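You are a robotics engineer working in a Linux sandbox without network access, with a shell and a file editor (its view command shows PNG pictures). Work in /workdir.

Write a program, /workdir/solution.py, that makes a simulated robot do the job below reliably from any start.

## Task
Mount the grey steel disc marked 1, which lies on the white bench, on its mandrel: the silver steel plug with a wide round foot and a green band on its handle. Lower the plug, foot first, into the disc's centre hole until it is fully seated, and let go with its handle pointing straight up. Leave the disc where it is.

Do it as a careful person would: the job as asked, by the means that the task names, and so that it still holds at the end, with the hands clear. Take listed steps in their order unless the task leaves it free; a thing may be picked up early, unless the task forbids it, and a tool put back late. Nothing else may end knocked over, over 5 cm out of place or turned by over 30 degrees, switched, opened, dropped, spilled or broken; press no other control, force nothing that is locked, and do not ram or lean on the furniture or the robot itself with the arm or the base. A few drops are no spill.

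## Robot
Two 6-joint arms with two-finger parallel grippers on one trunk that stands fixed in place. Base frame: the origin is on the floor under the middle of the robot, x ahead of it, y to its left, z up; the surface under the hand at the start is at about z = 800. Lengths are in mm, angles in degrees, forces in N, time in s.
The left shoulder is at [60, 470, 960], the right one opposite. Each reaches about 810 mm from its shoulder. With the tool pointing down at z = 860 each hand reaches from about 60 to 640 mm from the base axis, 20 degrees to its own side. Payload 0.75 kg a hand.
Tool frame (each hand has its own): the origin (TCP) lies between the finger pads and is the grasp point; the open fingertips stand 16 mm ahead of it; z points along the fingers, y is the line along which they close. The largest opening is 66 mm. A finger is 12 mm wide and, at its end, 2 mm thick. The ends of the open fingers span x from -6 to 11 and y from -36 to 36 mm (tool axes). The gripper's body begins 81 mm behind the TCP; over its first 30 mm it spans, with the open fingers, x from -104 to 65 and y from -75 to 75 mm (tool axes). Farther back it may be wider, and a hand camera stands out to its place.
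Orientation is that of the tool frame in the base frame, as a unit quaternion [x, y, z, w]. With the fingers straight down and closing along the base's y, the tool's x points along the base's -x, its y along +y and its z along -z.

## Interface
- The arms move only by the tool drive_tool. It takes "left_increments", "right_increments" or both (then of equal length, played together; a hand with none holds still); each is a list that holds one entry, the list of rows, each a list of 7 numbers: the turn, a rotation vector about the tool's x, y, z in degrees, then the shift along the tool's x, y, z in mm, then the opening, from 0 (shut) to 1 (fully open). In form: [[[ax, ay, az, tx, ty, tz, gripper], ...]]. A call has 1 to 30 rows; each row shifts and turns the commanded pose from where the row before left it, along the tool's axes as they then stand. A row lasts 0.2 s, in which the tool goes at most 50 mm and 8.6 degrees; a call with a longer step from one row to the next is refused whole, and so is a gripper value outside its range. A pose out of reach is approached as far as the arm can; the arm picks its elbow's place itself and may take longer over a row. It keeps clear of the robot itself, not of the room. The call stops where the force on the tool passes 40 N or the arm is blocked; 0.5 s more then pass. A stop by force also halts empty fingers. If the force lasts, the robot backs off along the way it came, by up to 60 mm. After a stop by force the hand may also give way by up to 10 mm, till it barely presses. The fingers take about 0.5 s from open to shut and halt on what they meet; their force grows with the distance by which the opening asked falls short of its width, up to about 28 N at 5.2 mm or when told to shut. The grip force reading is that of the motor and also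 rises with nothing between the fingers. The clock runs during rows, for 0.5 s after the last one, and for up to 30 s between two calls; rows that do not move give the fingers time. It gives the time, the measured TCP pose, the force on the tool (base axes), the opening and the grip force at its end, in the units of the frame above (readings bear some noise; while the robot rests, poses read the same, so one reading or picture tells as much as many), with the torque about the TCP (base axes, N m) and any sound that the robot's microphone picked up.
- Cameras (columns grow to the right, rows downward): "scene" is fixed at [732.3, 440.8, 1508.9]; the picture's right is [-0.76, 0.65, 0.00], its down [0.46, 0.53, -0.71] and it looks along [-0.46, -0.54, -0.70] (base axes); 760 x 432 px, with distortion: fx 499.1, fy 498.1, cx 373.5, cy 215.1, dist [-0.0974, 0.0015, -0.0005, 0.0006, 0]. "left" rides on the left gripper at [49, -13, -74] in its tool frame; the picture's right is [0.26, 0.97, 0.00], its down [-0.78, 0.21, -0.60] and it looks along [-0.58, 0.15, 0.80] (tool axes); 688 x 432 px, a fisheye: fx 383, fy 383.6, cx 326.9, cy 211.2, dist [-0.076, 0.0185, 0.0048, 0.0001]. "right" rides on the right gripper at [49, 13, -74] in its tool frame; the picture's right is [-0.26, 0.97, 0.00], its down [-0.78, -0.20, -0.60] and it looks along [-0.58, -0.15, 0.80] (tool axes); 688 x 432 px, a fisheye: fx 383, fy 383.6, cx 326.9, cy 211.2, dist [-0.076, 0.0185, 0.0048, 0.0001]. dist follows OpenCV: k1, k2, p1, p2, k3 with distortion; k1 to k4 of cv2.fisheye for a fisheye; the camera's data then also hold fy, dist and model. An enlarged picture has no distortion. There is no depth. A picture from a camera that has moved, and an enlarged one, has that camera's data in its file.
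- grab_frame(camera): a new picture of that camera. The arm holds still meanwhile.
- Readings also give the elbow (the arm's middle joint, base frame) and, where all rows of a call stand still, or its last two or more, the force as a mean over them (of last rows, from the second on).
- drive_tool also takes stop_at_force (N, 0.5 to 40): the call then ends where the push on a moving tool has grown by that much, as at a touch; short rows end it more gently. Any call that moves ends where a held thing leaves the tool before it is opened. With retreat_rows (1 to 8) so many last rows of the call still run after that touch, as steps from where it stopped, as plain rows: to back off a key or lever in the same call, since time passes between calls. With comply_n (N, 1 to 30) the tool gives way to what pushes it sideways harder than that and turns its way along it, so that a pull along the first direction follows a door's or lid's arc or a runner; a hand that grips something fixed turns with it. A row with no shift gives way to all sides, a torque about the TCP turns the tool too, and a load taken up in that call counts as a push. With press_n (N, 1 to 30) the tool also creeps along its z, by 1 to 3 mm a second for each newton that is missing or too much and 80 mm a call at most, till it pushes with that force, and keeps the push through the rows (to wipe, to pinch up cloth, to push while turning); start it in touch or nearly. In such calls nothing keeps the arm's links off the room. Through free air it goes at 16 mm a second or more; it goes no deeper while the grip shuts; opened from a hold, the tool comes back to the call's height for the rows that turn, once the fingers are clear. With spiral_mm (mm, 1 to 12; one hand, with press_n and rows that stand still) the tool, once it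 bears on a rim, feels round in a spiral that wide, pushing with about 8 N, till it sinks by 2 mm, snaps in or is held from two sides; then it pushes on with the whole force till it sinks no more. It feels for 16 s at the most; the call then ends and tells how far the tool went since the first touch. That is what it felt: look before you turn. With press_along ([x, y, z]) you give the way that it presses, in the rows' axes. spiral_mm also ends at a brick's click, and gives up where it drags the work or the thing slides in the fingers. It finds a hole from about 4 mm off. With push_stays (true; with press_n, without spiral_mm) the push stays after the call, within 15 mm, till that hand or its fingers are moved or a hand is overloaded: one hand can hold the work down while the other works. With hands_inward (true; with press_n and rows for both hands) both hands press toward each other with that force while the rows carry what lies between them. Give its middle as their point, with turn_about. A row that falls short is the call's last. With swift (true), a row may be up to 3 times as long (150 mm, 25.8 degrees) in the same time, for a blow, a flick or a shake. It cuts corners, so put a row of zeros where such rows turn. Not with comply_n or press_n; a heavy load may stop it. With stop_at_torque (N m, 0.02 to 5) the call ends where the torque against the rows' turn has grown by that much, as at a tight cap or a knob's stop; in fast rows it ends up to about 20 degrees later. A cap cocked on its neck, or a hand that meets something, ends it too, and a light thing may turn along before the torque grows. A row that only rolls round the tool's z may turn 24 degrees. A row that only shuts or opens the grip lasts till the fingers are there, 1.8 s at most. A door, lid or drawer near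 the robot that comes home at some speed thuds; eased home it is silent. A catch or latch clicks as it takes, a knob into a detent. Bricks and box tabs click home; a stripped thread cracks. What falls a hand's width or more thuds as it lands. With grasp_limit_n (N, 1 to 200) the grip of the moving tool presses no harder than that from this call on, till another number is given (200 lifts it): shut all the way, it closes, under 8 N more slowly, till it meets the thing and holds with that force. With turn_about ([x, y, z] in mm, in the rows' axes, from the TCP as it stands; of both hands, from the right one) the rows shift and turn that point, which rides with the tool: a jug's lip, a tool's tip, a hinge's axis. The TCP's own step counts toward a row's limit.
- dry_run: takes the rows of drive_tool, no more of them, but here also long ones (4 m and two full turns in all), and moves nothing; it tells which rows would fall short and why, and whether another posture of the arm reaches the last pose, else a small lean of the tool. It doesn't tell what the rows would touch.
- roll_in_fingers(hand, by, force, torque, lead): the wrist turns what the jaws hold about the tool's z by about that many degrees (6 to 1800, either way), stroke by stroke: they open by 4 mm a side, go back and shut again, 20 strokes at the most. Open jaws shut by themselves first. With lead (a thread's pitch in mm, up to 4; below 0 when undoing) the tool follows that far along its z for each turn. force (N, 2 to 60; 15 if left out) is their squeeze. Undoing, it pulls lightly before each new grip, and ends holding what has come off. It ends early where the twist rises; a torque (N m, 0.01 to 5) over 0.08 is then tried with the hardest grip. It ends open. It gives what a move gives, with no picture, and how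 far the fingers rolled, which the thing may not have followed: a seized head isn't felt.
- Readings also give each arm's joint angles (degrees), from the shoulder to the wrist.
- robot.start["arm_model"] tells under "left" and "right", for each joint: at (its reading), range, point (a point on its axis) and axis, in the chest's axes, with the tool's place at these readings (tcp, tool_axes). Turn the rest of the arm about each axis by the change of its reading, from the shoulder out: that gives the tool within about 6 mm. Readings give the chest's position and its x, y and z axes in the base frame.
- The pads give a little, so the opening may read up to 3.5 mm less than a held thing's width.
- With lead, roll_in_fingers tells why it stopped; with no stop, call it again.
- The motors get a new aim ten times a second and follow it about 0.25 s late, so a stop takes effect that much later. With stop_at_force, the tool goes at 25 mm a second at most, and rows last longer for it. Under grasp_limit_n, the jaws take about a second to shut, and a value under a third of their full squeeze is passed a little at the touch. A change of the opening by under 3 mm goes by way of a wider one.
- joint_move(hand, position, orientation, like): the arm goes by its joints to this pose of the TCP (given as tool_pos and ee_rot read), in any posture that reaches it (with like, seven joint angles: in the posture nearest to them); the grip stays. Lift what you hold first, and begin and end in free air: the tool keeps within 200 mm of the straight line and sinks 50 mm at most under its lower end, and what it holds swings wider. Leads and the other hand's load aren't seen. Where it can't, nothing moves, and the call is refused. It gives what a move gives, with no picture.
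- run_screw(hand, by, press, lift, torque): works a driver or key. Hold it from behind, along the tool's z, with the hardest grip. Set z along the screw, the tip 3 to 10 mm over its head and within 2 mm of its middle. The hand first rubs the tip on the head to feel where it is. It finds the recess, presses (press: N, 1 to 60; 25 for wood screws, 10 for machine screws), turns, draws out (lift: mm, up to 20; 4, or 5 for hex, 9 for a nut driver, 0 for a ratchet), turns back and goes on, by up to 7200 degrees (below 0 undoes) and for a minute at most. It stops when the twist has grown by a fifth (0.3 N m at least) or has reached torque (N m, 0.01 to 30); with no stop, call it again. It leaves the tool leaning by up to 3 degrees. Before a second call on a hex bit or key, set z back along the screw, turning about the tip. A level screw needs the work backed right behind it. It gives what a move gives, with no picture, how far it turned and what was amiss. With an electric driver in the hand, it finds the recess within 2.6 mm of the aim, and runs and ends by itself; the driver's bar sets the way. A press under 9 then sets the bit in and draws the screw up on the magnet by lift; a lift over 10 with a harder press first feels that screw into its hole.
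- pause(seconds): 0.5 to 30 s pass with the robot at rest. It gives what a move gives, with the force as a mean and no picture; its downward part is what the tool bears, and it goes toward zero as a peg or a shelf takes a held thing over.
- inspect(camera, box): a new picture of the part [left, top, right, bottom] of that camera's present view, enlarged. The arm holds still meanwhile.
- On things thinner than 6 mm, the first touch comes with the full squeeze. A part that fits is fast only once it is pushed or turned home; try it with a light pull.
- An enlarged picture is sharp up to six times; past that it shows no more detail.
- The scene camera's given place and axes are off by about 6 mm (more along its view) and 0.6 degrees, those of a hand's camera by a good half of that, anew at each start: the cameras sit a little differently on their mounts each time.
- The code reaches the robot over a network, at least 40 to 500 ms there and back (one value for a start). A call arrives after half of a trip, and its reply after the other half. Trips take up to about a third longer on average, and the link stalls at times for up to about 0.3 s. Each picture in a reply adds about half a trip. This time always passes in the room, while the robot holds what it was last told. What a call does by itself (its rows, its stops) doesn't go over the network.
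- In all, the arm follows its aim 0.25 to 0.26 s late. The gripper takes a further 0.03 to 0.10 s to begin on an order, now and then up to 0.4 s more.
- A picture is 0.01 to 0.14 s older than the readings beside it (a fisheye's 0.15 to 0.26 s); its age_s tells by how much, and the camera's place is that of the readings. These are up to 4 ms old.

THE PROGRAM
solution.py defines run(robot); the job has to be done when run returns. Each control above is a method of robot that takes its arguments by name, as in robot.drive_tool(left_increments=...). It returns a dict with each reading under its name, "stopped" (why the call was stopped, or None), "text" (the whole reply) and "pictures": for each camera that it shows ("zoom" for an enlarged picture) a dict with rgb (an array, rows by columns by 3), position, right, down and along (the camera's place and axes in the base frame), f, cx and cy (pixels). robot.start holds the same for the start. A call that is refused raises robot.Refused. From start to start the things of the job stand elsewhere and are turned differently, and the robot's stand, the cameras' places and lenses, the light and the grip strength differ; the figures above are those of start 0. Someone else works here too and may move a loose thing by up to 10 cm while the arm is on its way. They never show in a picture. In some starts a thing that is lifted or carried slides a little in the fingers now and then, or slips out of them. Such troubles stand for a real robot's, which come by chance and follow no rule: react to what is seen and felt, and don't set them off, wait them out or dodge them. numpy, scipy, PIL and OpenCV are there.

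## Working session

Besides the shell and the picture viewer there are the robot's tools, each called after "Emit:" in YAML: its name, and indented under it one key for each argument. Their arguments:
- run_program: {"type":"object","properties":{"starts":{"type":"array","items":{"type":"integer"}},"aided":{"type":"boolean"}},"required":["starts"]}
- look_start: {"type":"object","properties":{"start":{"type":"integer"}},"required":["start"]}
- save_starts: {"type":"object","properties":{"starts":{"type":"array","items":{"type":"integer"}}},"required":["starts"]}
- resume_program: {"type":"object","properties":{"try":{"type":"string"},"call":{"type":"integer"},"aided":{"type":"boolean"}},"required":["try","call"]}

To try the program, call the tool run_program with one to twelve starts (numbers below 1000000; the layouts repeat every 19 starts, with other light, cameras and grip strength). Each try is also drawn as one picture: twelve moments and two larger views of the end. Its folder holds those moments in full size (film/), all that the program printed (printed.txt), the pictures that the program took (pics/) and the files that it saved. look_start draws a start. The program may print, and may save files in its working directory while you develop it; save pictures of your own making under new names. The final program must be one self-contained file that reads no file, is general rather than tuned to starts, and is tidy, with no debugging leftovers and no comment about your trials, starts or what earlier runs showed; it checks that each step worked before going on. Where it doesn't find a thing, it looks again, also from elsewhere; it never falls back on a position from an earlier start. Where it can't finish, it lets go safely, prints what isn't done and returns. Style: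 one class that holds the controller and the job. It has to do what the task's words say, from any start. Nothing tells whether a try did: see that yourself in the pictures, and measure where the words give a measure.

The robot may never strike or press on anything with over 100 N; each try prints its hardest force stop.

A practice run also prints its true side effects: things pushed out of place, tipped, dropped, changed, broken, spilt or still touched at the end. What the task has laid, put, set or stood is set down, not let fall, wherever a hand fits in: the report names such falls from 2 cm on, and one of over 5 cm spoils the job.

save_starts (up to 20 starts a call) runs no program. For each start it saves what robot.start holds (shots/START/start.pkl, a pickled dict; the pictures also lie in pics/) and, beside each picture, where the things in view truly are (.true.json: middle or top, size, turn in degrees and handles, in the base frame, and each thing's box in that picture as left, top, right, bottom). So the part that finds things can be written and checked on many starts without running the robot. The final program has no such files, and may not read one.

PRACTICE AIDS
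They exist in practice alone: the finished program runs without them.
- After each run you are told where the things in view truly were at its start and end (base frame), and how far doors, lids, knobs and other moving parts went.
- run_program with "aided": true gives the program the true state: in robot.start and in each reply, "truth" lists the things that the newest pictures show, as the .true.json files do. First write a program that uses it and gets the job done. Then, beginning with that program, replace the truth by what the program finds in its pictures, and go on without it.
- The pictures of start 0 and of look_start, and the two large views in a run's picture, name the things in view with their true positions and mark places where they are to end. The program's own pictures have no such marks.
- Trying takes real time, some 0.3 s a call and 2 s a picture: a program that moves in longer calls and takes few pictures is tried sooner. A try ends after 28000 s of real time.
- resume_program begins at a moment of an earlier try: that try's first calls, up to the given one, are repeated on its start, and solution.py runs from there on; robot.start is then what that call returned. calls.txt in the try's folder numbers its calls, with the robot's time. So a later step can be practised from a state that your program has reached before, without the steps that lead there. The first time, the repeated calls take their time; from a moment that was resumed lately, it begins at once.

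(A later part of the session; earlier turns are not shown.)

```bash
cd /workdir; cat dev/job.py dev/tail.py
```

```text
    def shows_mark(self, view, disc):
        """How well the best match on the disc's face agrees with the figure 1, from 0 to 1."""
        face, usable = self.polar(view, disc, np.arange(90, 60, -0.4), 1180)
        face, usable = (np.hstack([part, part[:, :60]]) for part in (face.mean(2), usable))
        figure = np.zeros((56, 48), np.float32)
        for stroke in (((25, 11), (25, 44)), ((24, 11), (13, 18)), ((12, 44), (36, 44))):
            cv2.line(figure, *stroke, 1.0, 5)
        match = cv2.matchTemplate(face, cv2.GaussianBlur(figure, (0, 0), 1.8), cv2.TM_CCOEFF_NORMED)
        whole = cv2.matchTemplate(np.float32(usable), np.ones_like(figure), cv2.TM_CCORR) > figure.size - 1
        return float(np.max(np.nan_to_num(match) * whole))

    def is_grey(self, view, disc):
        face, usable = self.polar(view, disc, np.arange(45.0, 80, 5), 90)
        colour = np.median(face[usable], axis=0) if usable.any() else np.array([1.0, 0, 0])
        return colour.min() > 0.72 * colour.max()

    # ---------------------------------------------------------------- looking

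    def view_of(self, camera, picture):
        position = np.array(picture["position"])
        axes = np.column_stack([picture["right"], picture["down"], picture["along"]])
        if camera == "scene":
            return self.make_view(picture, position, axes)
        (read, read_axes), (tcp, tool) = self.read_pose(camera), self.pose(camera)
        half = self.now[camera + "_width"] / 2
        finger = np.array([[x, half + y, z] for xs, ys, z in (((-8, 13), (6, 8), 18), ((-22, 24), (8, 44), -38))
                           for x in xs for y in ys])
        fingers = [tcp + (finger * [1, side, 1]) @ tool.T for side in (-1, 1)]
        return self.make_view(picture, tcp + tool @ read_axes.T @ (position - read),
                              tool @ read_axes.T @ axes, fingers)

    def look(self, camera):
        return self.view_of(camera, self.call("grab_frame", camera=camera)["pictures"][camera])

    def enlarge(self, camera, box):
        height, width = self.robot.start["pictures"][camera]["rgb"].shape[:2]
        left, top = (int(np.clip(value, 0, most - 40)) for value, most in zip(box[:2], (width, height)))
        box = [left, top, int(np.clip(box[2], left + 40, width)), int(np.clip(box[3], top + 40, height))]
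        return self.view_of(camera, self.call("inspect", camera=camera, box=box)["pictures"]["zoom"])

    def enlarge_around(self, camera, view, point, radius):
        middle = self.project(view, point)
        half = radius * view["f"] / np.linalg.norm(point - view["position"])
        return self.enlarge(camera, [*(middle - half), *(middle + half)])

    def level(self, hand, pose, height):
        """Corrects the hand's readings by a thing seen at this pose that stands upright at that height."""
        position, axes = self.pose(hand)
        swing = self.swing(pose[1], self.UP)
        base = position + swing @ (pose[0] - position)
        self.twist[hand] = self.read_pose(hand)[1].T @ swing @ axes
        self.rise[hand] += height - base[2]
        return np.array([base[0], base[1], height]), self.UP

    def in_work_area(self, point):
        return (all(low <= value <= high for value, (low, high) in zip(point, self.WORK_AREA))
                and -50 < point[2] - self.BENCH_Z < 170)

    def plug_in(self, view, near=None, above=0.0):
        """The plug's pose in a view, or None. A pose like the given one is tried first."""
        def outline(base, axis, eye):
            return self.plug_outline(base, axis, eye, above)

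        patches, fits = self.green_patches(view), []
        if near and patches:
            fits.append(self.fit(view, outline, near, 4, (6, 6, 4), self.BAND_MIDDLE / 2))
        for axes, blur in ((self.cone(near[1] if near else self.UP, 11, 1.2), 1), (self.cone(self.UP, 112, 3.5), 2.5)):
            fits += [self.plug_at_patch(view, outline, rays, axes, blur) for rays in patches[:4]]
            fits = [(pose, hits, share) for pose, hits, share in fits
                    if hits >= 60 and share >= 0.5 and self.in_work_area(pose[0])]
            if fits and max(fits, key=self.merit)[2] >= 0.7:
                break
        if not fits:
            return None
        best = max(fits, key=self.merit)[0]
        return self.fit_in_depth(view, outline, best, 1.5, (2, 2, 4), (0, -4, 4), self.BAND_MIDDLE / 2)[0]

    def discs_in(self, view, xs, ys, spread, plug=None):
        """The poses of the grey discs in a view whose middles lie within these bounds."""
        def outline(base, axis, eye):
            return self.disc_outline(base, axis, eye, plug)

        fits = [self.fit_in_depth(view, outline, (place, self.UP), 9, spread, (0, -9, 9, -18, 18))
                for place in self.rings(view, xs, ys, self.BENCH_Z)]
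        return [pose for pose, hits, share in sorted(fits, key=self.merit, reverse=True)
                if hits >= 45 and share >= (0.7 if plug else 0.55) and self.is_grey(view, pose)]

    def search_views(self):
        """Pictures of the bench from one place after another."""
        yield "scene", self.look("scene")
        for hand in self.HANDS:
            if self.pose(hand)[0][2] > self.TRAVEL_Z - 30:
                yield hand, self.look(hand)
        if self.holder:
            self.set_down()
        for hand in self.HANDS:
            self.park(hand)
        yield "scene", self.look("scene")
        for x, y, z in ((300, 60, 1080), (290, 250, 1080), (400, 130, 1020), (210, 130, 1050), (340, 420, 1080)):
            for hand in self.HANDS:
                place = np.array([x, y * np.sign(self.arms[hand]["shoulder"][1]), z])
                self.travel(hand, place, np.diag([-1.0, 1.0, -1.0]))
                yield hand, self.look(hand)

    def find_disc(self):
        """Looks for the grey disc that is marked 1."""
        for camera, view in self.search_views():
            spread = self.SCENE_SPREAD if camera == "scene" else self.HAND_SPREAD
            for disc in self.discs_in(view, *self.WORK_AREA, spread):
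                if self.reaching_tilt(self.nearer_hand(disc[0]), disc[0]) is None:
                    continue
                close = self.enlarge_around(camera, view, disc[0], 1.15 * self.DISC_RADIUS)
                disc = self.fit(close, self.disc_outline, disc, 6, spread)[0]
                if self.shows_mark(close, disc) > 0.72:
                    if camera != "scene":
                        disc = self.level(camera, disc, self.BENCH_Z)
                    self.disc = np.array([*disc[0][:2], self.BENCH_Z])
                    return
        raise RuntimeError("the disc marked 1 is not to be seen")

    def find_plug(self):
        """Looks for the plug, however it stands or lies."""
        for camera, view in self.search_views():
            plug = self.plug_in(view) if camera != "scene" else None
            for rays in self.green_patches(view):
                sight = self.unit(rays.mean(0))
                place = view["position"] + sight * (self.BENCH_Z + 60 - view["position"][2]) / min(sight[2], -0.01)
                if plug is None and self.in_work_area(place):
                    plug = self.plug_in(self.enlarge_around(camera, view, place, 125))
            if plug is not None:
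                self.plug = plug
                return
        raise RuntimeError("the plug is not to be seen")

    def look_close(self, hand):
        """An enlarged picture of what lies at and ahead of the fingers."""
        return self.enlarge(hand, [90, 0, 570, 330])

    def lean(self, plug):
        return self.angle(plug[1], self.UP)

    def from_hole(self, point):
        return np.linalg.norm((point - self.disc)[..., :2], axis=-1)

    def is_off_disc(self, base):
        return self.from_hole(base) > self.DISC_RADIUS + self.FOOT[2] + 5

    def is_in_hole(self, plug):
        return (self.from_hole(plug[0]) < self.DISC_RADIUS / 2 and self.lean(plug) < 9
                and plug[0][2] < self.disc[2] + self.DISC_HEIGHT - 3)

    def see_free(self, hand):
        """The free plug's pose by the hand's camera. A plug standing on the bench levels the hand's readings."""
        before, self.plug = self.plug, None
        self.plug = self.plug_in(self.look_close(hand), before) or self.plug_in(self.look(hand))
        if self.plug is None:
            raise RuntimeError("the plug is not where it was")
        if self.lean(self.plug) < 12 and self.is_off_disc(self.plug[0]):
            self.plug = self.level(hand, self.plug, self.BENCH_Z)
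        if np.linalg.norm((self.plug[0] - before[0])[:2]) > 45 or self.angle(self.plug[1], before[1]) > 20:
            raise RuntimeError("the plug has moved")
        return self.plug

    def held_plug(self):
        """The pose of the plug in the fingers, from how it was last seen to sit in them."""
        position, axes = self.pose(self.holder)
        return position + axes @ self.hold[0], axes @ self.hold[1]

    def take_hold(self, hand, plug):
        position, axes = self.pose(hand)
        self.holder, self.hold, self.plug = hand, ((plug[0] - position) @ axes, plug[1] @ axes), None

    def holds_plug(self, hand):
        return self.opening[hand] == 0 and 17 < self.now[hand + "_width"] < 30

    def see_held(self, above=0.0):
        """Measures how the plug sits in the fingers and returns the picture, or None if it is not made out."""
        hand = self.holder
        if not self.holds_plug(hand):
            raise RuntimeError("the plug has left the fingers")
        for look in (self.look_close, self.look):
            view = look(hand)
            plug = self.plug_in(view, self.held_plug(), above)
            if plug and np.linalg.norm(np.cross(self.pose(hand)[0] - plug[0], plug[1])) < 25:
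                self.take_hold(hand, plug)
                return view
        return None

    def disc_again(self, view, spread, plug=None):
        """The pose of the disc in a view, at or near the place where it was last seen, or None."""
        discs = self.discs_in(view, *((value - 130, value + 130) for value in self.disc[:2]), spread, plug)
        return discs[0] if discs else None

    def see_over_hole(self, tilt_spread):
        """The held plug's pose, measured against the disc, which also levels the hand's readings."""
        hand, spread = self.holder, (20, 8, tilt_spread)
        view = self.see_held(above=self.DISC_HEIGHT + 1)
        if view is None:
            raise RuntimeError("the plug is not to be seen in the fingers")
        plug = self.held_plug()
        disc = self.disc_again(view, spread, plug) or self.disc_again(self.look(hand), spread, plug)
        if disc:
            self.disc = self.level(hand, disc, self.BENCH_Z)[0]
        elif not self.is_in_hole(plug):
            self.disc = None
            raise RuntimeError("the disc is not under the plug")
        return self.held_plug()

    # ---------------------------------------------------------------- handling the plug

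    def close_on(self, hand, plug, force=200):
        self.grip(hand, 0.0, force)
        self.plug = None
        if not self.holds_plug(hand):
            raise RuntimeError("the fingers missed the handle")
        self.take_hold(hand, plug)
        self.borne = 0.0

    def pick(self, hand, tilt, height):
        """Grips the standing or leaning plug by its handle at this height."""
        base, swing = self.plug[0], self.swing(self.UP, self.plug[1])
        place = base + swing @ (150 * self.UP - (75 + 1.6 * tilt) * self.bearing(hand, base))
        self.travel(hand, np.array([*place[:2], self.TRAVEL_Z]), swing @ self.leaning(hand, base, tilt))
        for back in (85, 0, 0, 0):
            base, axis = self.see_free(hand)
            if back and height == self.LIFTING_GRIP:
                tilt = max(tilt, self.lifting_tilt(hand, base))
            axes = self.swing(self.UP, axis) @ self.leaning(hand, base, tilt)
            place = base + height * axis - back * axes[:, 2]
            position, tool = self.pose(hand)
            if not back and np.linalg.norm(place - position) < 3 and abs(self.angle(tool[:, 1], axis) - 90) < 2:
                break
            self.move(hand, place, axes, 120 if back else 70)
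        self.close_on(hand, self.plug)

    def raising_grip(self, hand, plug):
        """The easiest grip for standing the plug up: its strain, the way that it goes, and the tool's axes."""
        base, axis = plug
        hinge = self.unit(np.cross(axis, self.UP))
        edge = -self.FOOT[2] * np.cross(hinge, axis)
        way = np.array([edge + self.rotation(turn * hinge) @ (self.RAISING_GRIP * axis - edge)
                        for turn in np.linspace(0, self.lean(plug), 6)])
        side = hinge if hinge @ np.cross(self.UP, self.bearing(hand, base)) > 0 else -hinge
        upright, grips = np.column_stack([np.cross(side, -self.UP), side, -self.UP]), []
        for roll in (0, -10, 10, -18, 18):
            for tilt in (0, -10, 10, -20, 20, -28, 28):
                axes = self.rotation(roll * axis) @ self.rotation(tilt * side) @ upright
                points = base + way @ self.rotation(roll * axis).T - 4 * axes[:, 2]
                stretch = max(self.EASY_STRETCH, *(self.stretch(hand, point, axes) for point in points))
                strain = stretch + 10 * max(stretch - self.MOST_STRETCH, 0) + abs(tilt) / 3000 + abs(roll) / 100
                grips.append((strain, points, axes))
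        return min(grips, key=lambda grip: grip[0])

    def stand_up(self):
        """Takes the fallen plug near its top and swings it up about the edge of its foot, in a light grip."""
        hand = min(self.HANDS, key=lambda hand: self.raising_grip(hand, self.plug)[0])
        strain, way, axes = self.raising_grip(hand, self.plug)
        if strain > 1.5:
            self.plug = None
            raise RuntimeError("the plug lies out of reach")
        place = way[0] + 70 * axes[:, 0] - 40 * self.bearing(hand, way[0])
        self.travel(hand, np.array([*place[:2], self.TRAVEL_Z - 20]), axes)
        for back in (65, 30, 24, 0):
            _, way, axes = self.raising_grip(hand, self.see_free(hand))
            self.move(hand, way[0] - back * axes[:, 2], axes, 70, touching=not back)
        self.close_on(hand, self.plug, force=10)
        self.holder = None
        for point in way[1:] + self.pose(hand)[0] - way[0]:
            self.move(hand, point, axes, 50, touching=True)
        self.grip(hand, 1.0)
        self.withdraw(hand)

    def bring(self, base, speed, touching=False, within=None):
        """Moves the held plug, upright, to have its base there; returns how far off it came to rest."""
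        hand = self.holder
        (position, axes), plug = self.pose(hand), self.held_plug()
        turn = self.swing(plug[1], self.UP)
        if np.linalg.norm((base - plug[0])[:2]) > 20:
            turn = self.swing(self.bearing(hand, plug[0]), self.bearing(hand, base)) @ turn
        goal = base + turn @ (position - plug[0]), turn @ axes
        if within:
            self.settle(hand, *goal, speed, within)
        else:
            self.move(hand, *goal, speed, touching)
        return self.held_plug()[0] - base

    def held_tilt(self):
        """How far the tool leans outward when the plug in it is upright."""
        base, axis = self.held_plug()
        fingers = self.swing(axis, self.UP) @ self.pose(self.holder)[1][:, 2]
        return np.degrees(np.arctan2(fingers @ self.bearing(self.holder, base), -fingers[2]))

    def carry(self, place):
        """Carries the plug to above a place, no higher than it takes to clear the disc."""
        hand, self.borne = self.holder, 1.0
        passes = self.from_hole(np.linspace(self.held_plug()[0], place, 25)).min()
        height = self.BENCH_Z + 13 + self.DISC_HEIGHT * (passes < self.DISC_RADIUS + self.LEAST_ROOM - 3)
        for _ in range(8):
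            base = self.held_plug()[0]
            way = (place - base) * [1, 1, 0]
            if np.linalg.norm(way) < 12:
                break
            if base[2] > height - 7:
                leg = way / np.ceil(np.linalg.norm(way) / 150)
                self.bring(np.array([*(base + leg)[:2], height]), 60)
            elif self.bring(np.array([*base[:2], height]), 40, within=4)[2] < -7:
                self.lifting_radius = self.radius(hand, base) - self.RADIUS_PER_DEGREE * self.held_tilt() - 15
                raise RuntimeError("the arm does not lift the plug this far out")
            self.see_held()
            if self.hold[0] @ self.hold[1] < -self.RAISING_GRIP and self.is_off_disc(self.held_plug()[0]):
                self.set_down()
                raise RuntimeError("the plug has slid in the fingers")

    def slide(self, place):
        """Slides the standing plug over the bench and round the disc, where it is too far out to be lifted."""
        self.borne = 0.3
        for _ in range(8):
            base = self.held_plug()[0]
            way = (place - base) * [1, 1, 0]
            if np.linalg.norm(way) < 10:
                break
            goal = base + way / np.ceil(np.linalg.norm(way) / 85)
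            away = (goal - self.disc) * [1, 1, 0]
            room = min(self.DISC_RADIUS + self.AMPLE_ROOM, self.from_hole(place))
            self.bring(self.disc + self.unit(away) * max(np.linalg.norm(away), room), 50, touching=True)
            self.see_held()

    def let_go(self):
        hand, self.plug = self.holder, self.held_plug()
        self.grip(hand, 1.0)
        self.holder = None
        self.withdraw(hand)

    def set_down(self):
        """Lowers the plug until what is under it bears it, and lets go."""
        base = self.held_plug()[0]
        for height in self.BENCH_Z - np.array([12, 22, 32]):
            if self.bring(np.array([*base[:2], height]), 25, touching=True)[2] > 7:
                return self.let_go()
        self.bring(base, 50)
        raise RuntimeError("nothing bears the plug here")

    def free_place(self, hand, start):
        """A free place on the bench where this hand can stand the plug for the hand that seats it."""
        cell, view = 5.0, self.bench_view
        gx, gy = np.meshgrid(*(np.arange(low, high, cell) for low, high in self.WORK_AREA))
        bench = np.dstack([gx, gy, np.full_like(gx, self.BENCH_Z)])
        pixels = self.project(view, bench)
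        grey = self.sample(view["image"], pixels).mean(2) * self.sample(view["usable"], pixels)
        white = np.percentile(grey[np.abs(self.from_hole(bench) - self.DISC_RADIUS - 40) < 15], 70)
        free = np.uint8(grey > 0.7 * white)
        hidden = self.behind_plug(bench, view["position"], start, self.UP, 14)
        free = np.where(hidden, *(cv2.morphologyEx(free, cv2.MORPH_CLOSE, np.ones((n, n))) for n in (17, 3)))
        room = np.minimum(cell * cv2.distanceTransform(free, cv2.DIST_L2, 5), self.from_hole(bench) - self.DISC_RADIUS)
        beyond = self.radius(self.nearer_hand(self.disc), bench) - self.lifting_radius
        cost = (np.maximum(beyond, 25) + 3 * np.maximum(beyond, 50) + 0.5 * np.maximum(self.radius(hand, bench), 570)
                - 2 * np.minimum(room, self.AMPLE_ROOM) - 20 * np.minimum(room, self.LEAST_ROOM)
                + 0.05 * np.linalg.norm((bench - start)[..., :2], axis=2))
        return bench[np.unravel_index(cost.argmin(), cost.shape)]

    # ---------------------------------------------------------------- the job

    def take(self):
        """Grips the standing plug: with the hand that seats it if that can lift it, else with the nearer."""
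        seater, base = self.nearer_hand(self.disc), self.plug[0]
        if not self.can_lift(seater, self.EASY_TILT, base) and self.is_off_disc(base):
            for hand in self.HANDS:
                self.park(hand)
            self.bench_view, hand = self.look("scene"), self.nearer_hand(base)
            place = self.free_place(hand, base)
            if self.radius(seater, base) > self.radius(seater, place) + 18:
                tilts = [self.reaching_tilt(hand, point) for point in (base, place)]
                if None in tilts:
                    self.plug = None
                    raise RuntimeError("the plug is out of reach")
                if self.can_lift(hand, self.EASY_TILT, base, place):
                    return self.pick(hand, self.lifting_tilt(hand, base, place), self.LIFTING_GRIP)
                return self.pick(hand, max(tilts), self.SLIDING_GRIP)
        return self.pick(seater, self.lifting_tilt(seater, base, self.disc), self.LIFTING_GRIP)

    def hand_over(self):
        """Stands the held plug where the hand that seats it can lift it. One in the hole is left there."""
        if self.is_in_hole(self.held_plug()):
            return self.let_go()
        hand, base = self.holder, self.held_plug()[0]
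        disc = self.disc_again(self.look("scene"), self.SCENE_SPREAD)
        if disc and self.from_hole(disc[0]) > 20:
            self.disc = np.array([*disc[0][:2], self.BENCH_Z])
        place = self.free_place(hand, base)
        if self.is_off_disc(base) and not self.can_lift(hand, min(self.held_tilt(), self.MOST_TILT), base, place):
            self.slide(place)
        else:
            self.carry(place)
        self.set_down()

    def ease_in(self, stalls):
        """Pushes the foot on into the hole. One that leans or has caught is first rocked past upright.

        The hand only shifts, for the plug swivels between the fingers.
        """
        hand, plug = self.holder, self.held_plug()
        position, axes = self.pose(hand)
        upright = plug[0] + self.swing(plug[1], self.UP) @ (position - plug[0])
        inward, lean = -self.bearing(hand, plug[0]), self.lean(plug)
        if lean > 1.2 or stalls or not self.is_in_hole(plug):
            way = self.unit((upright - position) * [1, 1, 0] + 0.7 * inward)
            self.move(hand, upright + min(3 + lean + 1.5 * stalls, 9) * way - 5 * self.UP, axes, 10, touching=True)
        self.move(hand, np.array([*(upright + inward)[:2], self.pose(hand)[0][2] - 11]), axes, 15, touching=True)

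    def seat(self):
        """Lowers the held plug into the hole, checking it by sight, and lets go once it is at the bottom."""
        plug = self.held_plug()
        if self.from_hole(plug[0]) > 20 and not self.is_in_hole(plug):
            self.carry(self.disc)
        self.borne, lowest, stalls, misses = 1.0, np.inf, 0, 0
        for look in range(30):
            plug = self.see_over_hole(0.1 if look else 2.0)
            base, mouth = plug[0], self.disc + self.DISC_HEIGHT * self.UP
            aim = mouth - self.INWARD_BIASES[misses % 3] * self.bearing(self.holder, mouth)
            height, off, lean = base[2] - mouth[2], np.linalg.norm((base - aim)[:2]), self.lean(plug)
            stalls, lowest = stalls + 1 if height > lowest - 1.2 else 0, min(height, lowest)
            if self.is_in_hole(plug):
                left = height + self.DISC_HEIGHT
                if left < 1.5 or stalls >= (2 if left < 4 else 5):
                    return self.let_go()
                self.ease_in(stalls)
                continue
            if height < 2 and self.from_hole(base) < 2.2 and lean < 3.5 and stalls < 2:
                self.ease_in(stalls)
                continue
            lowest = np.inf
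            if height < 2:
                misses += 1
                self.bring(np.array([*base[:2], mouth[2] + 8]), 20, touching=True)
            elif self.held_tilt() > self.MOST_TILT + 10:
                return self.hand_over()
            elif height < 9 and off < 1.5 and lean < 1.5:
                self.bring(aim - 8 * self.UP, 15, touching=True)
            else:
                self.bring(aim + (5 if off < 20 else 12) * self.UP, 30, within=1.2)
        raise RuntimeError("the plug does not go into the hole")

    def is_seated(self):
        """Looks, with the hand clear, whether the plug stands upright at the bottom of the hole."""
        hand = self.nearer_hand(self.disc)
        place = self.disc - 130 * self.bearing(hand, self.disc)
        self.travel(hand, np.array([*place[:2], self.TRAVEL_Z - 20]), self.leaning(hand, self.disc, 15))
        view = self.look_close(hand)
        self.plug, plug = None, self.plug_in(view, above=self.DISC_HEIGHT + 1)
        disc = plug and self.disc_again(view, self.HAND_SPREAD, plug)
        if disc is None:
            raise RuntimeError("the plug and the disc are not to be seen together")
        self.plug = plug = self.plug_in(view, disc, self.DISC_HEIGHT + 1) or plug
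        height, lean = (plug[0] - disc[0]) @ disc[1], self.angle(plug[1], disc[1])
        off = np.linalg.norm(np.cross(plug[0] - disc[0], disc[1]))
        print(f"The foot is {height:.1f} mm above the bottom, {off:.1f} mm off centre, leaning {lean:.1f} degrees.")
        return height < 2.5 and off < 4 and lean < 3.5

    def clear_empty_hands(self):
        """Takes a hand that has shut on nothing away from the work and opens it."""
        if self.holder and not self.holds_plug(self.holder):
            self.holder = None
        for hand in self.HANDS:
            if hand != self.holder and self.opening[hand] < 1:
                if self.now[hand + "_width"] < 5:
                    self.withdraw(hand)
                self.grip(hand, 1.0)
                self.withdraw(hand)

    def step(self, stuck):
        """Does the next thing that the state of the work calls for; True once the job is done."""
        self.clear_empty_hands()
        if self.disc is None:
            self.find_disc()
        if self.holder is None:
            if self.plug is None:
                self.find_plug()
            if self.from_hole(self.plug[0]) < 30 and self.lean(self.plug) < 12 and self.is_seated():
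                return True
            if self.lean(self.plug) > 45:
                self.stand_up()
                return False
            self.take()
        elif stuck:
            self.hand_over()
            return False
        hand, base, tilt = self.holder, self.held_plug()[0], self.held_tilt()
        lifts = not self.is_off_disc(base) or self.can_lift(hand, tilt + 8, base)
        suits = hand == self.nearer_hand(self.disc) and 10 < tilt < self.MOST_TILT + 4 and lifts
        if suits or self.is_in_hole(self.held_plug()):
            self.seat()
        else:
            self.hand_over()
        return False

    def leave(self):
        """Stands a plug that is still held on the bench and takes both hands clear."""
        for attempt in range(3):
            try:
                self.clear_empty_hands()
                if self.holder and attempt == 0 and self.disc is not None:
                    self.hand_over()
                if self.holder:
                    self.set_down()
                for hand in self.HANDS:
                    self.park(hand)
                return
            except RuntimeError as trouble:
                print(f"Trouble while clearing away: {trouble}.")

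    def run(self):
        done, troubles = False, 0
        for _ in range(24):
            try:
                done, troubles = self.step(stuck=troubles >= 2), 0
            except RuntimeError as trouble:
                troubles += 1
                print(f"Trouble: {trouble}.")
            if done or troubles >= 8:
                break
        self.leave()
        print("Done: the plug is seated in the disc marked 1." if done
              else "Not done: the plug is not seated in the disc marked 1.")


def run(robot):
    MandrelJob(robot).run()
```

```bash
cd /workdir; cat dev/debug.py dev/exp6.py dev/brief.py dev/rep.py dev/mont.py; ls runs | tail -12; for s in 0 10; do ls runs/020_start$s; cat runs/020_start$s/printed.txt | cut -c1-220; done
```

```text
import pickle, time
np.set_printoptions(precision=1, suppress=True, linewidth=200)
_out=open('dbg.txt','w'); _print=print
def print(*a):
    _print(*a,file=_out,flush=True)
    if str(a[0])[:1] not in ' ' or 'STOP' in str(a[0]): _print(*[(round(x,1) if isinstance(x,float) else x) for x in a][:3] if str(a[0]).startswith(('PICK','STANDUP')) else a)
class Dev(MandrelJob):
    log=[]; moves=[]; n=0; t=0; truth={}; ncall=0
    def call(self, control, **k):
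        prev={a:b for a,b in self.now.items() if a.startswith(self.HANDS)}
        r=super().call(control, **k); self.ncall+=1
        self.t=r.get('t') or self.t
        self.log.append((control,k,r,prev))
        if 'truth' in r: self.truth={t['name']:t for t in r['truth']}
        if r.get('stopped'): print('   STOP',control,r['stopped'][:90],[r.get(h+'_ft_force') for h in self.HANDS],self.tr())
        if 'short' in r.get('text','') : print('   TEXT',r['text'].splitlines()[-1])
        return r
    def tr(self):
        return ' '.join(f"{n[:4]}={self.truth[n]['centre']}/{self.truth[n]['tilt']}" for n in ('bore plug','steel disc') if n in self.truth)
    def move(self,hand,position,axes,speed=180.0,touching=False):
        q0=self.read_joints(hand); p0=self.pose(hand)[0]
        e=super().move(hand,position,axes,speed,touching)
        q1=self.read_joints(hand); qc=self.inverse(hand,*self.command[hand],q1)
        er=Rotation.from_matrix(self.pose(hand)[1]@axes.T).as_rotvec(degrees=True)
        print(f' c{self.ncall} t={self.t} mv {hand[0]} {position} d={np.linalg.norm(position-p0):.0f} err {e} {er} lead {qc-q1} q3,5={q1[2]:.0f},{q1[4]:.0f} F{self.now[hand+"_ft_force"]} w{self.now[hand+"_width"]}', 'T' if touching else '')
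        return e
    def learn_lead(self,hand,goal,ways,runs):
        q1=self.read_joints(hand); qc=self.inverse(hand,*self.command[hand],q1)
        self.moves.append(dict(hand=hand,goal=goal,ways=ways,runs=runs,q=q1,qc=qc,held=self.borne*(hand==self.holder),lever=np.degrees(self.forward(hand,q1)[2][2])/1000))
        super().learn_lead(hand,goal,ways,runs)
    def free_place(self,*a):
        p=super().free_place(*a); print('   PLACE',a,p,[round(self.radius(h,p)) for h in self.HANDS]); return p
    def seat(self): print('SEAT'); super().seat()
    def hand_over(self): print('HANDOVER'); super().hand_over()
    def stand_up(self): print('STANDUP',self.plug); super().stand_up()
    def dots(self,view,out,col):
        im=view.setdefault('dbg',view['rgb'][...,::-1].copy())
        if 'id' not in view:
            self.n+=1; view['id']=f'v{self.n:02d}_c{self.ncall}.jpg'
            im[cv2.morphologyEx(view['usable'],cv2.MORPH_GRADIENT,np.ones((2,2)))>0]=(255,128,0)
        if out is not None:
            u,n,s=self.trace(view,*out)
            for x in u[s]: cv2.circle(im,tuple(np.round(x*8).astype(int)),7,col,-1,cv2.LINE_AA,3)
        cv2.imwrite(view['id'],im); return view['id']
    def fit(self,*a,**k):
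        r=super().fit(*a,**k); self.fits.append(r); return r
    fits=[]
    def q(self,pose):
        for p,h,s in self.fits:
            if p is pose: return f'{h}/{s:.2f}'
    def plug_in(self,view,*a,**k):
        self.fits=[]; t=time.process_time(); p=super().plug_in(view,*a,**k)
        name=self.dots(view,p and self.plug_outline(*p,view['position']),(0,0,255))
        print('   plug',name,p and (p[0],np.degrees(p[1][:2]),self.q(p)),self.tr(),f'cpu {time.process_time()-t:.1f}', '' if p else sorted([(h,round(s,2)) for _,h,s in self.fits])[-2:]); return p
    def discs_in(self,view,xs,ys,spread,plug=None):
        self.fits=[]; ds=super().discs_in(view,xs,ys,spread,plug)
        name=self.dots(view,None,0)
        for d in ds: self.dots(view,self.disc_outline(*d,view['position'],plug),(0,255,255))
        print('   disc',name,[(d[0],np.degrees(d[1][:2]),self.q(d)) for d in ds],'' if ds else [(h,round(s,2)) for _,h,s in self.fits])
        if ds and plug: print('      REL',plug[0]-ds[0][0]-((plug[0]-ds[0][0])@ds[0][1])*(ds[0][1]-self.UP),np.degrees(plug[1]-ds[0][1])[:2])
        return ds
    def shows_mark(self,v,d):
        m=super().shows_mark(v,d); print('   mark',round(m,2)); return m
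    def see_held(self,*a,**k):
        v=super().see_held(*a,**k); print('      hold',self.hold[0],np.degrees(self.hold[1][:2])); return v
    def pick(self,hand,tilt,*a):
        print('PICK',hand,tilt,a,self.plug); return super().pick(hand,tilt,*a)
    def grip(self,hand,o,*a,**k):
        super().grip(hand,o,*a,**k); print(f' c{self.ncall} grip',hand,o,self.now[hand+'_width'],self.now[hand+'_finger_force'],self.pose(hand)[0],'twist',Rotation.from_matrix(self.twist[hand]).as_rotvec(degrees=True),round(self.rise[hand],1))
def run(robot):
    job=Dev(robot)
    try: job.run()
    finally: pickle.dump((robot.start,job.log,job.moves),open('log.pkl','wb'))

class Exp(Dev):
    toppled=False
    def seat(self):
        if self.toppled: return super().seat()
        self.toppled=True
        rng=np.random.default_rng(int(abs(self.robot.start['left_tool_pos'][0])*10)+SEED)
        hand=self.holder; on=rng.integers(2) if ON is None else ON
        phi=rng.uniform(0,360); d=np.array([np.cos(np.radians(phi)),np.sin(np.radians(phi)),0])
        base=self.held_plug()[0]
        if d[0]<-0.2 and (not on): d[0]*=-1
        print('TOPPLE',on,d)
        if on:
            self.carry(self.disc-[rng.uniform(0,60),rng.uniform(-60,60),0])
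        self.set_down(); base=self.plug[0]
        axes=self.leaning(hand,base,10)
        self.opening[hand]=0.0
        p=base-45*d; self.move(hand,np.array([*p[:2],980]),axes)
        self.move(hand,p+108*self.UP,axes,80)
        self.move(hand,base+60*d+98*self.UP,axes,60,True)
        self.withdraw(hand); self.grip(hand,1.0); self.plug=None
        self.call('pause',seconds=3)
        raise RuntimeError('toppled')
Dev=Exp
SEED=0; ON=None
import sys,re,numpy as np
for run in sys.argv[1:]:
    L=open(f'/workdir/runs/{run}/dbg.txt').read().splitlines()
    F=[(np.linalg.norm(eval(m.group(1))),l.split()[0]) for l in L for m in [re.search(r'F(\[[^\]]*\])',l)] if m]
    print('==',run,'maxF',[(round(a),b) for a,b in sorted(F)[-3:]])
    s=''
    for l in L:
        if l.startswith('      REL'): s+=' '+re.sub(r'\s+',' ',l[9:]).replace('[ ','[').replace('] [','|')
        elif ' mv ' in l: s+=' T' if l.endswith('T') else ' .'
        elif ' grip ' in l: s+=' G'+l.split()[3]
        elif l[:1]!=' ': s+='\n  '+l[:40]
    print(s)
import pickle,sys,numpy as np,cv2
from scipy.spatial.transform import Rotation
src=''.join(open(f'/workdir/dev/{n}.py').read() for n in ('head','motion','vision','job'))
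ns={}; exec(src,ns); Job=ns['MandrelJob']
np.set_printoptions(precision=1,suppress=True,linewidth=200)
class R:
    def __init__(s,start): s.start=start
def load(run):
    start,log,m=pickle.load(open(f'/workdir/runs/{run}/log.pkl','rb'))
    return Job(R(start)),log
def view_at(j,log,c):
    ctl,k,r,prev=log[c-1]
    j.now.update(prev); j.now.update({a:b for a,b in r.items() if a.startswith(j.HANDS)})
    name=list(r['pictures'])[0]
    return j.view_of(k['camera'],r['pictures'][name]),{t['name']:t for t in r.get('truth',[])}
import sys,cv2,numpy as np
out=sys.argv[1]; cols=int(sys.argv[2]); W=int(sys.argv[3]); fs=sys.argv[4:]
ims=[]
for f in fs:
    im=cv2.imread(f); s=W/im.shape[1]; im=cv2.resize(im,None,fx=s,fy=s,interpolation=cv2.INTER_AREA if s<1 else cv2.INTER_CUBIC)
    im=im[:, :W]
    cv2.putText(im,'/'.join(f.split('/')[-3::2])[-28:],(5,18),0,0.55,(0,255,255),1); ims.append(im)
rows=[]
for i in range(0,len(ims),cols):
    r=ims[i:i+cols]; H=max(x.shape[0] for x in r)
    r=[np.pad(x,((0,H-x.shape[0]),(0,W-x.shape[1]),(0,0))) for x in r]
    r+= [np.zeros((H,W,3),np.uint8)]*(cols-len(r)); rows.append(np.hstack(r))
cv2.imwrite(out,np.vstack(rows))
019_start2
019_start3
019_start4
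019_start6
020_start0
020_start1
020_start10
020_start12
020_start13
020_start17
020_start2
020_start9
calls.txt
dbg.txt
film
film.png
log.pkl
pics
printed.txt
solution.py
v01_c1.jpg
v02_c4.jpg
v03_c11.jpg
v04_c13.jpg
v05_c15.jpg
v06_c17.jpg
v07_c19.jpg
v08_c21.jpg
v09_c23.jpg
v10_c25.jpg
v11_c31.jpg
v12_c33.jpg
v13_c35.jpg
v14_c37.jpg
v15_c40.jpg
v16_c42.jpg
v17_c44.jpg
v18_c55.jpg
v19_c57.jpg
v20_c59.jpg
v21_c60.jpg
v22_c62.jpg
v23_c63.jpg
v24_c68.jpg
v25_c69.jpg
v26_c71.jpg
v27_c73.jpg
v28_c74.jpg
v29_c76.jpg
v30_c77.jpg
v31_c82.jpg
v32_c83.jpg
v33_c86.jpg
v34_c89.jpg
v35_c90.jpg
v36_c92.jpg
v37_c94.jpg
v38_c95.jpg
v39_c97.jpg
v40_c98.jpg
v41_c103.jpg
v42_c104.jpg
v43_c106.jpg
v44_c108.jpg
v45_c109.jpg
v46_c111.jpg
v47_c112.jpg
v48_c117.jpg
v49_c118.jpg
v50_c121.jpg
v51_c124.jpg
v52_c125.jpg
v53_c127.jpg
v54_c129.jpg
v55_c130.jpg
v56_c132.jpg
v57_c133.jpg
v58_c138.jpg
v59_c139.jpg
v60_c141.jpg
v61_c143.jpg
v62_c144.jpg
v63_c146.jpg
v64_c147.jpg
v65_c152.jpg
v66_c153.jpg
v67_c156.jpg
v68_c159.jpg
v69_c160.jpg
v70_c162.jpg
v71_c163.jpg
v72_c165.jpg
v73_c166.jpg
PICK right 25
HANDOVER
PICK left 25.6
TOPPLE 1 [1.  0.2 0. ]
Trouble: toppled.
STANDUP (array([544.7, 170.4, 852.7]), array([ 0.9,  0.1, -0.4]))
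Trouble: the plug is not where it was.
STANDUP (array([549. , 197.2, 835.4]), array([ 0.9,  0.1, -0.4]))
Trouble: the plug is not where it was.
STANDUP (array([534.9, 180.7, 839.1]), array([ 0.9,  0.1, -0.4]))
Trouble: the plug is not where it was.
STANDUP (array([556.3, 200.9, 828.7]), array([ 0.9,  0.1, -0.4]))
Trouble: the plug is not where it was.
STANDUP (array([535.2, 180.8, 839. ]), array([ 0.9,  0.1, -0.4]))
Trouble: the plug is not where it was.
STANDUP (array([555.7, 200.9, 829.1]), array([ 0.9,  0.1, -0.4]))
Trouble: the plug is not where it was.
STANDUP (array([535.1, 181. , 838.5]), array([ 0.9,  0.1, -0.4]))
Trouble: the plug is not where it was.
Not done: the plug is not seated in the disc marked 1.
calls.txt
dbg.txt
film
film.png
log.pkl
pics
printed.txt
solution.py
v01_c1.jpg
v02_c4.jpg
v03_c11.jpg
v04_c13.jpg
v05_c15.jpg
v06_c17.jpg
v07_c20.jpg
v08_c22.jpg
v09_c24.jpg
v10_c30.jpg
v11_c32.jpg
v12_c34.jpg
v13_c38.jpg
v14_c40.jpg
v15_c51.jpg
v16_c53.jpg
v17_c55.jpg
v18_c57.jpg
v19_c59.jpg
v20_c61.jpg
v21_c64.jpg
v22_c66.jpg
v23_c68.jpg
v24_c70.jpg
v25_c72.jpg
v26_c74.jpg
v27_c76.jpg
v28_c78.jpg
v29_c80.jpg
v30_c85.jpg
v31_c87.jpg
v32_c89.jpg
v33_c90.jpg
v34_c92.jpg
v35_c93.jpg
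v36_c97.jpg
v37_c99.jpg
v38_c101.jpg
v39_c103.jpg
v40_c104.jpg
v41_c106.jpg
v42_c107.jpg
v43_c111.jpg
v44_c113.jpg
v45_c115.jpg
v46_c117.jpg
v47_c118.jpg
v48_c120.jpg
v49_c121.jpg
v50_c125.jpg
v51_c127.jpg
v52_c129.jpg
v53_c131.jpg
v54_c132.jpg
v55_c134.jpg
v56_c135.jpg
v57_c139.jpg
v58_c141.jpg
v59_c143.jpg
v60_c145.jpg
v61_c146.jpg
v62_c148.jpg
v63_c149.jpg
v64_c153.jpg
v65_c155.jpg
v66_c157.jpg
v67_c159.jpg
v68_c160.jpg
v69_c162.jpg
v70_c163.jpg
v71_c167.jpg
v72_c169.jpg
v73_c171.jpg
v74_c173.jpg
v75_c174.jpg
v76_c176.jpg
v77_c177.jpg
v78_c181.jpg
v79_c183.jpg
v80_c185.jpg
v81_c187.jpg
v82_c188.jpg
PICK right 33.8
HANDOVER
PICK left 42.0
TOPPLE 1 [-1.   0.2  0. ]
Trouble: toppled.
The foot is 18.6 mm above the bottom, 23.2 mm off centre, leaning 0.4 degrees.
PICK left 42.0
HANDOVER
PICK left 42.0
Trouble: the plug is not where it was.
PICK left 42.0
Trouble: the plug is not where it was.
PICK left 42.0
Trouble: the plug is not where it was.
PICK left 42.0
Trouble: the plug is not where it was.
PICK left 42.0
Trouble: the plug is not where it was.
PICK left 42.0
Trouble: the plug is not where it was.
PICK left 42.0
Trouble: the plug is not where it was.
PICK left 42.0
Trouble: the plug is not where it was.
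Not done: the plug is not seated in the disc marked 1.
```

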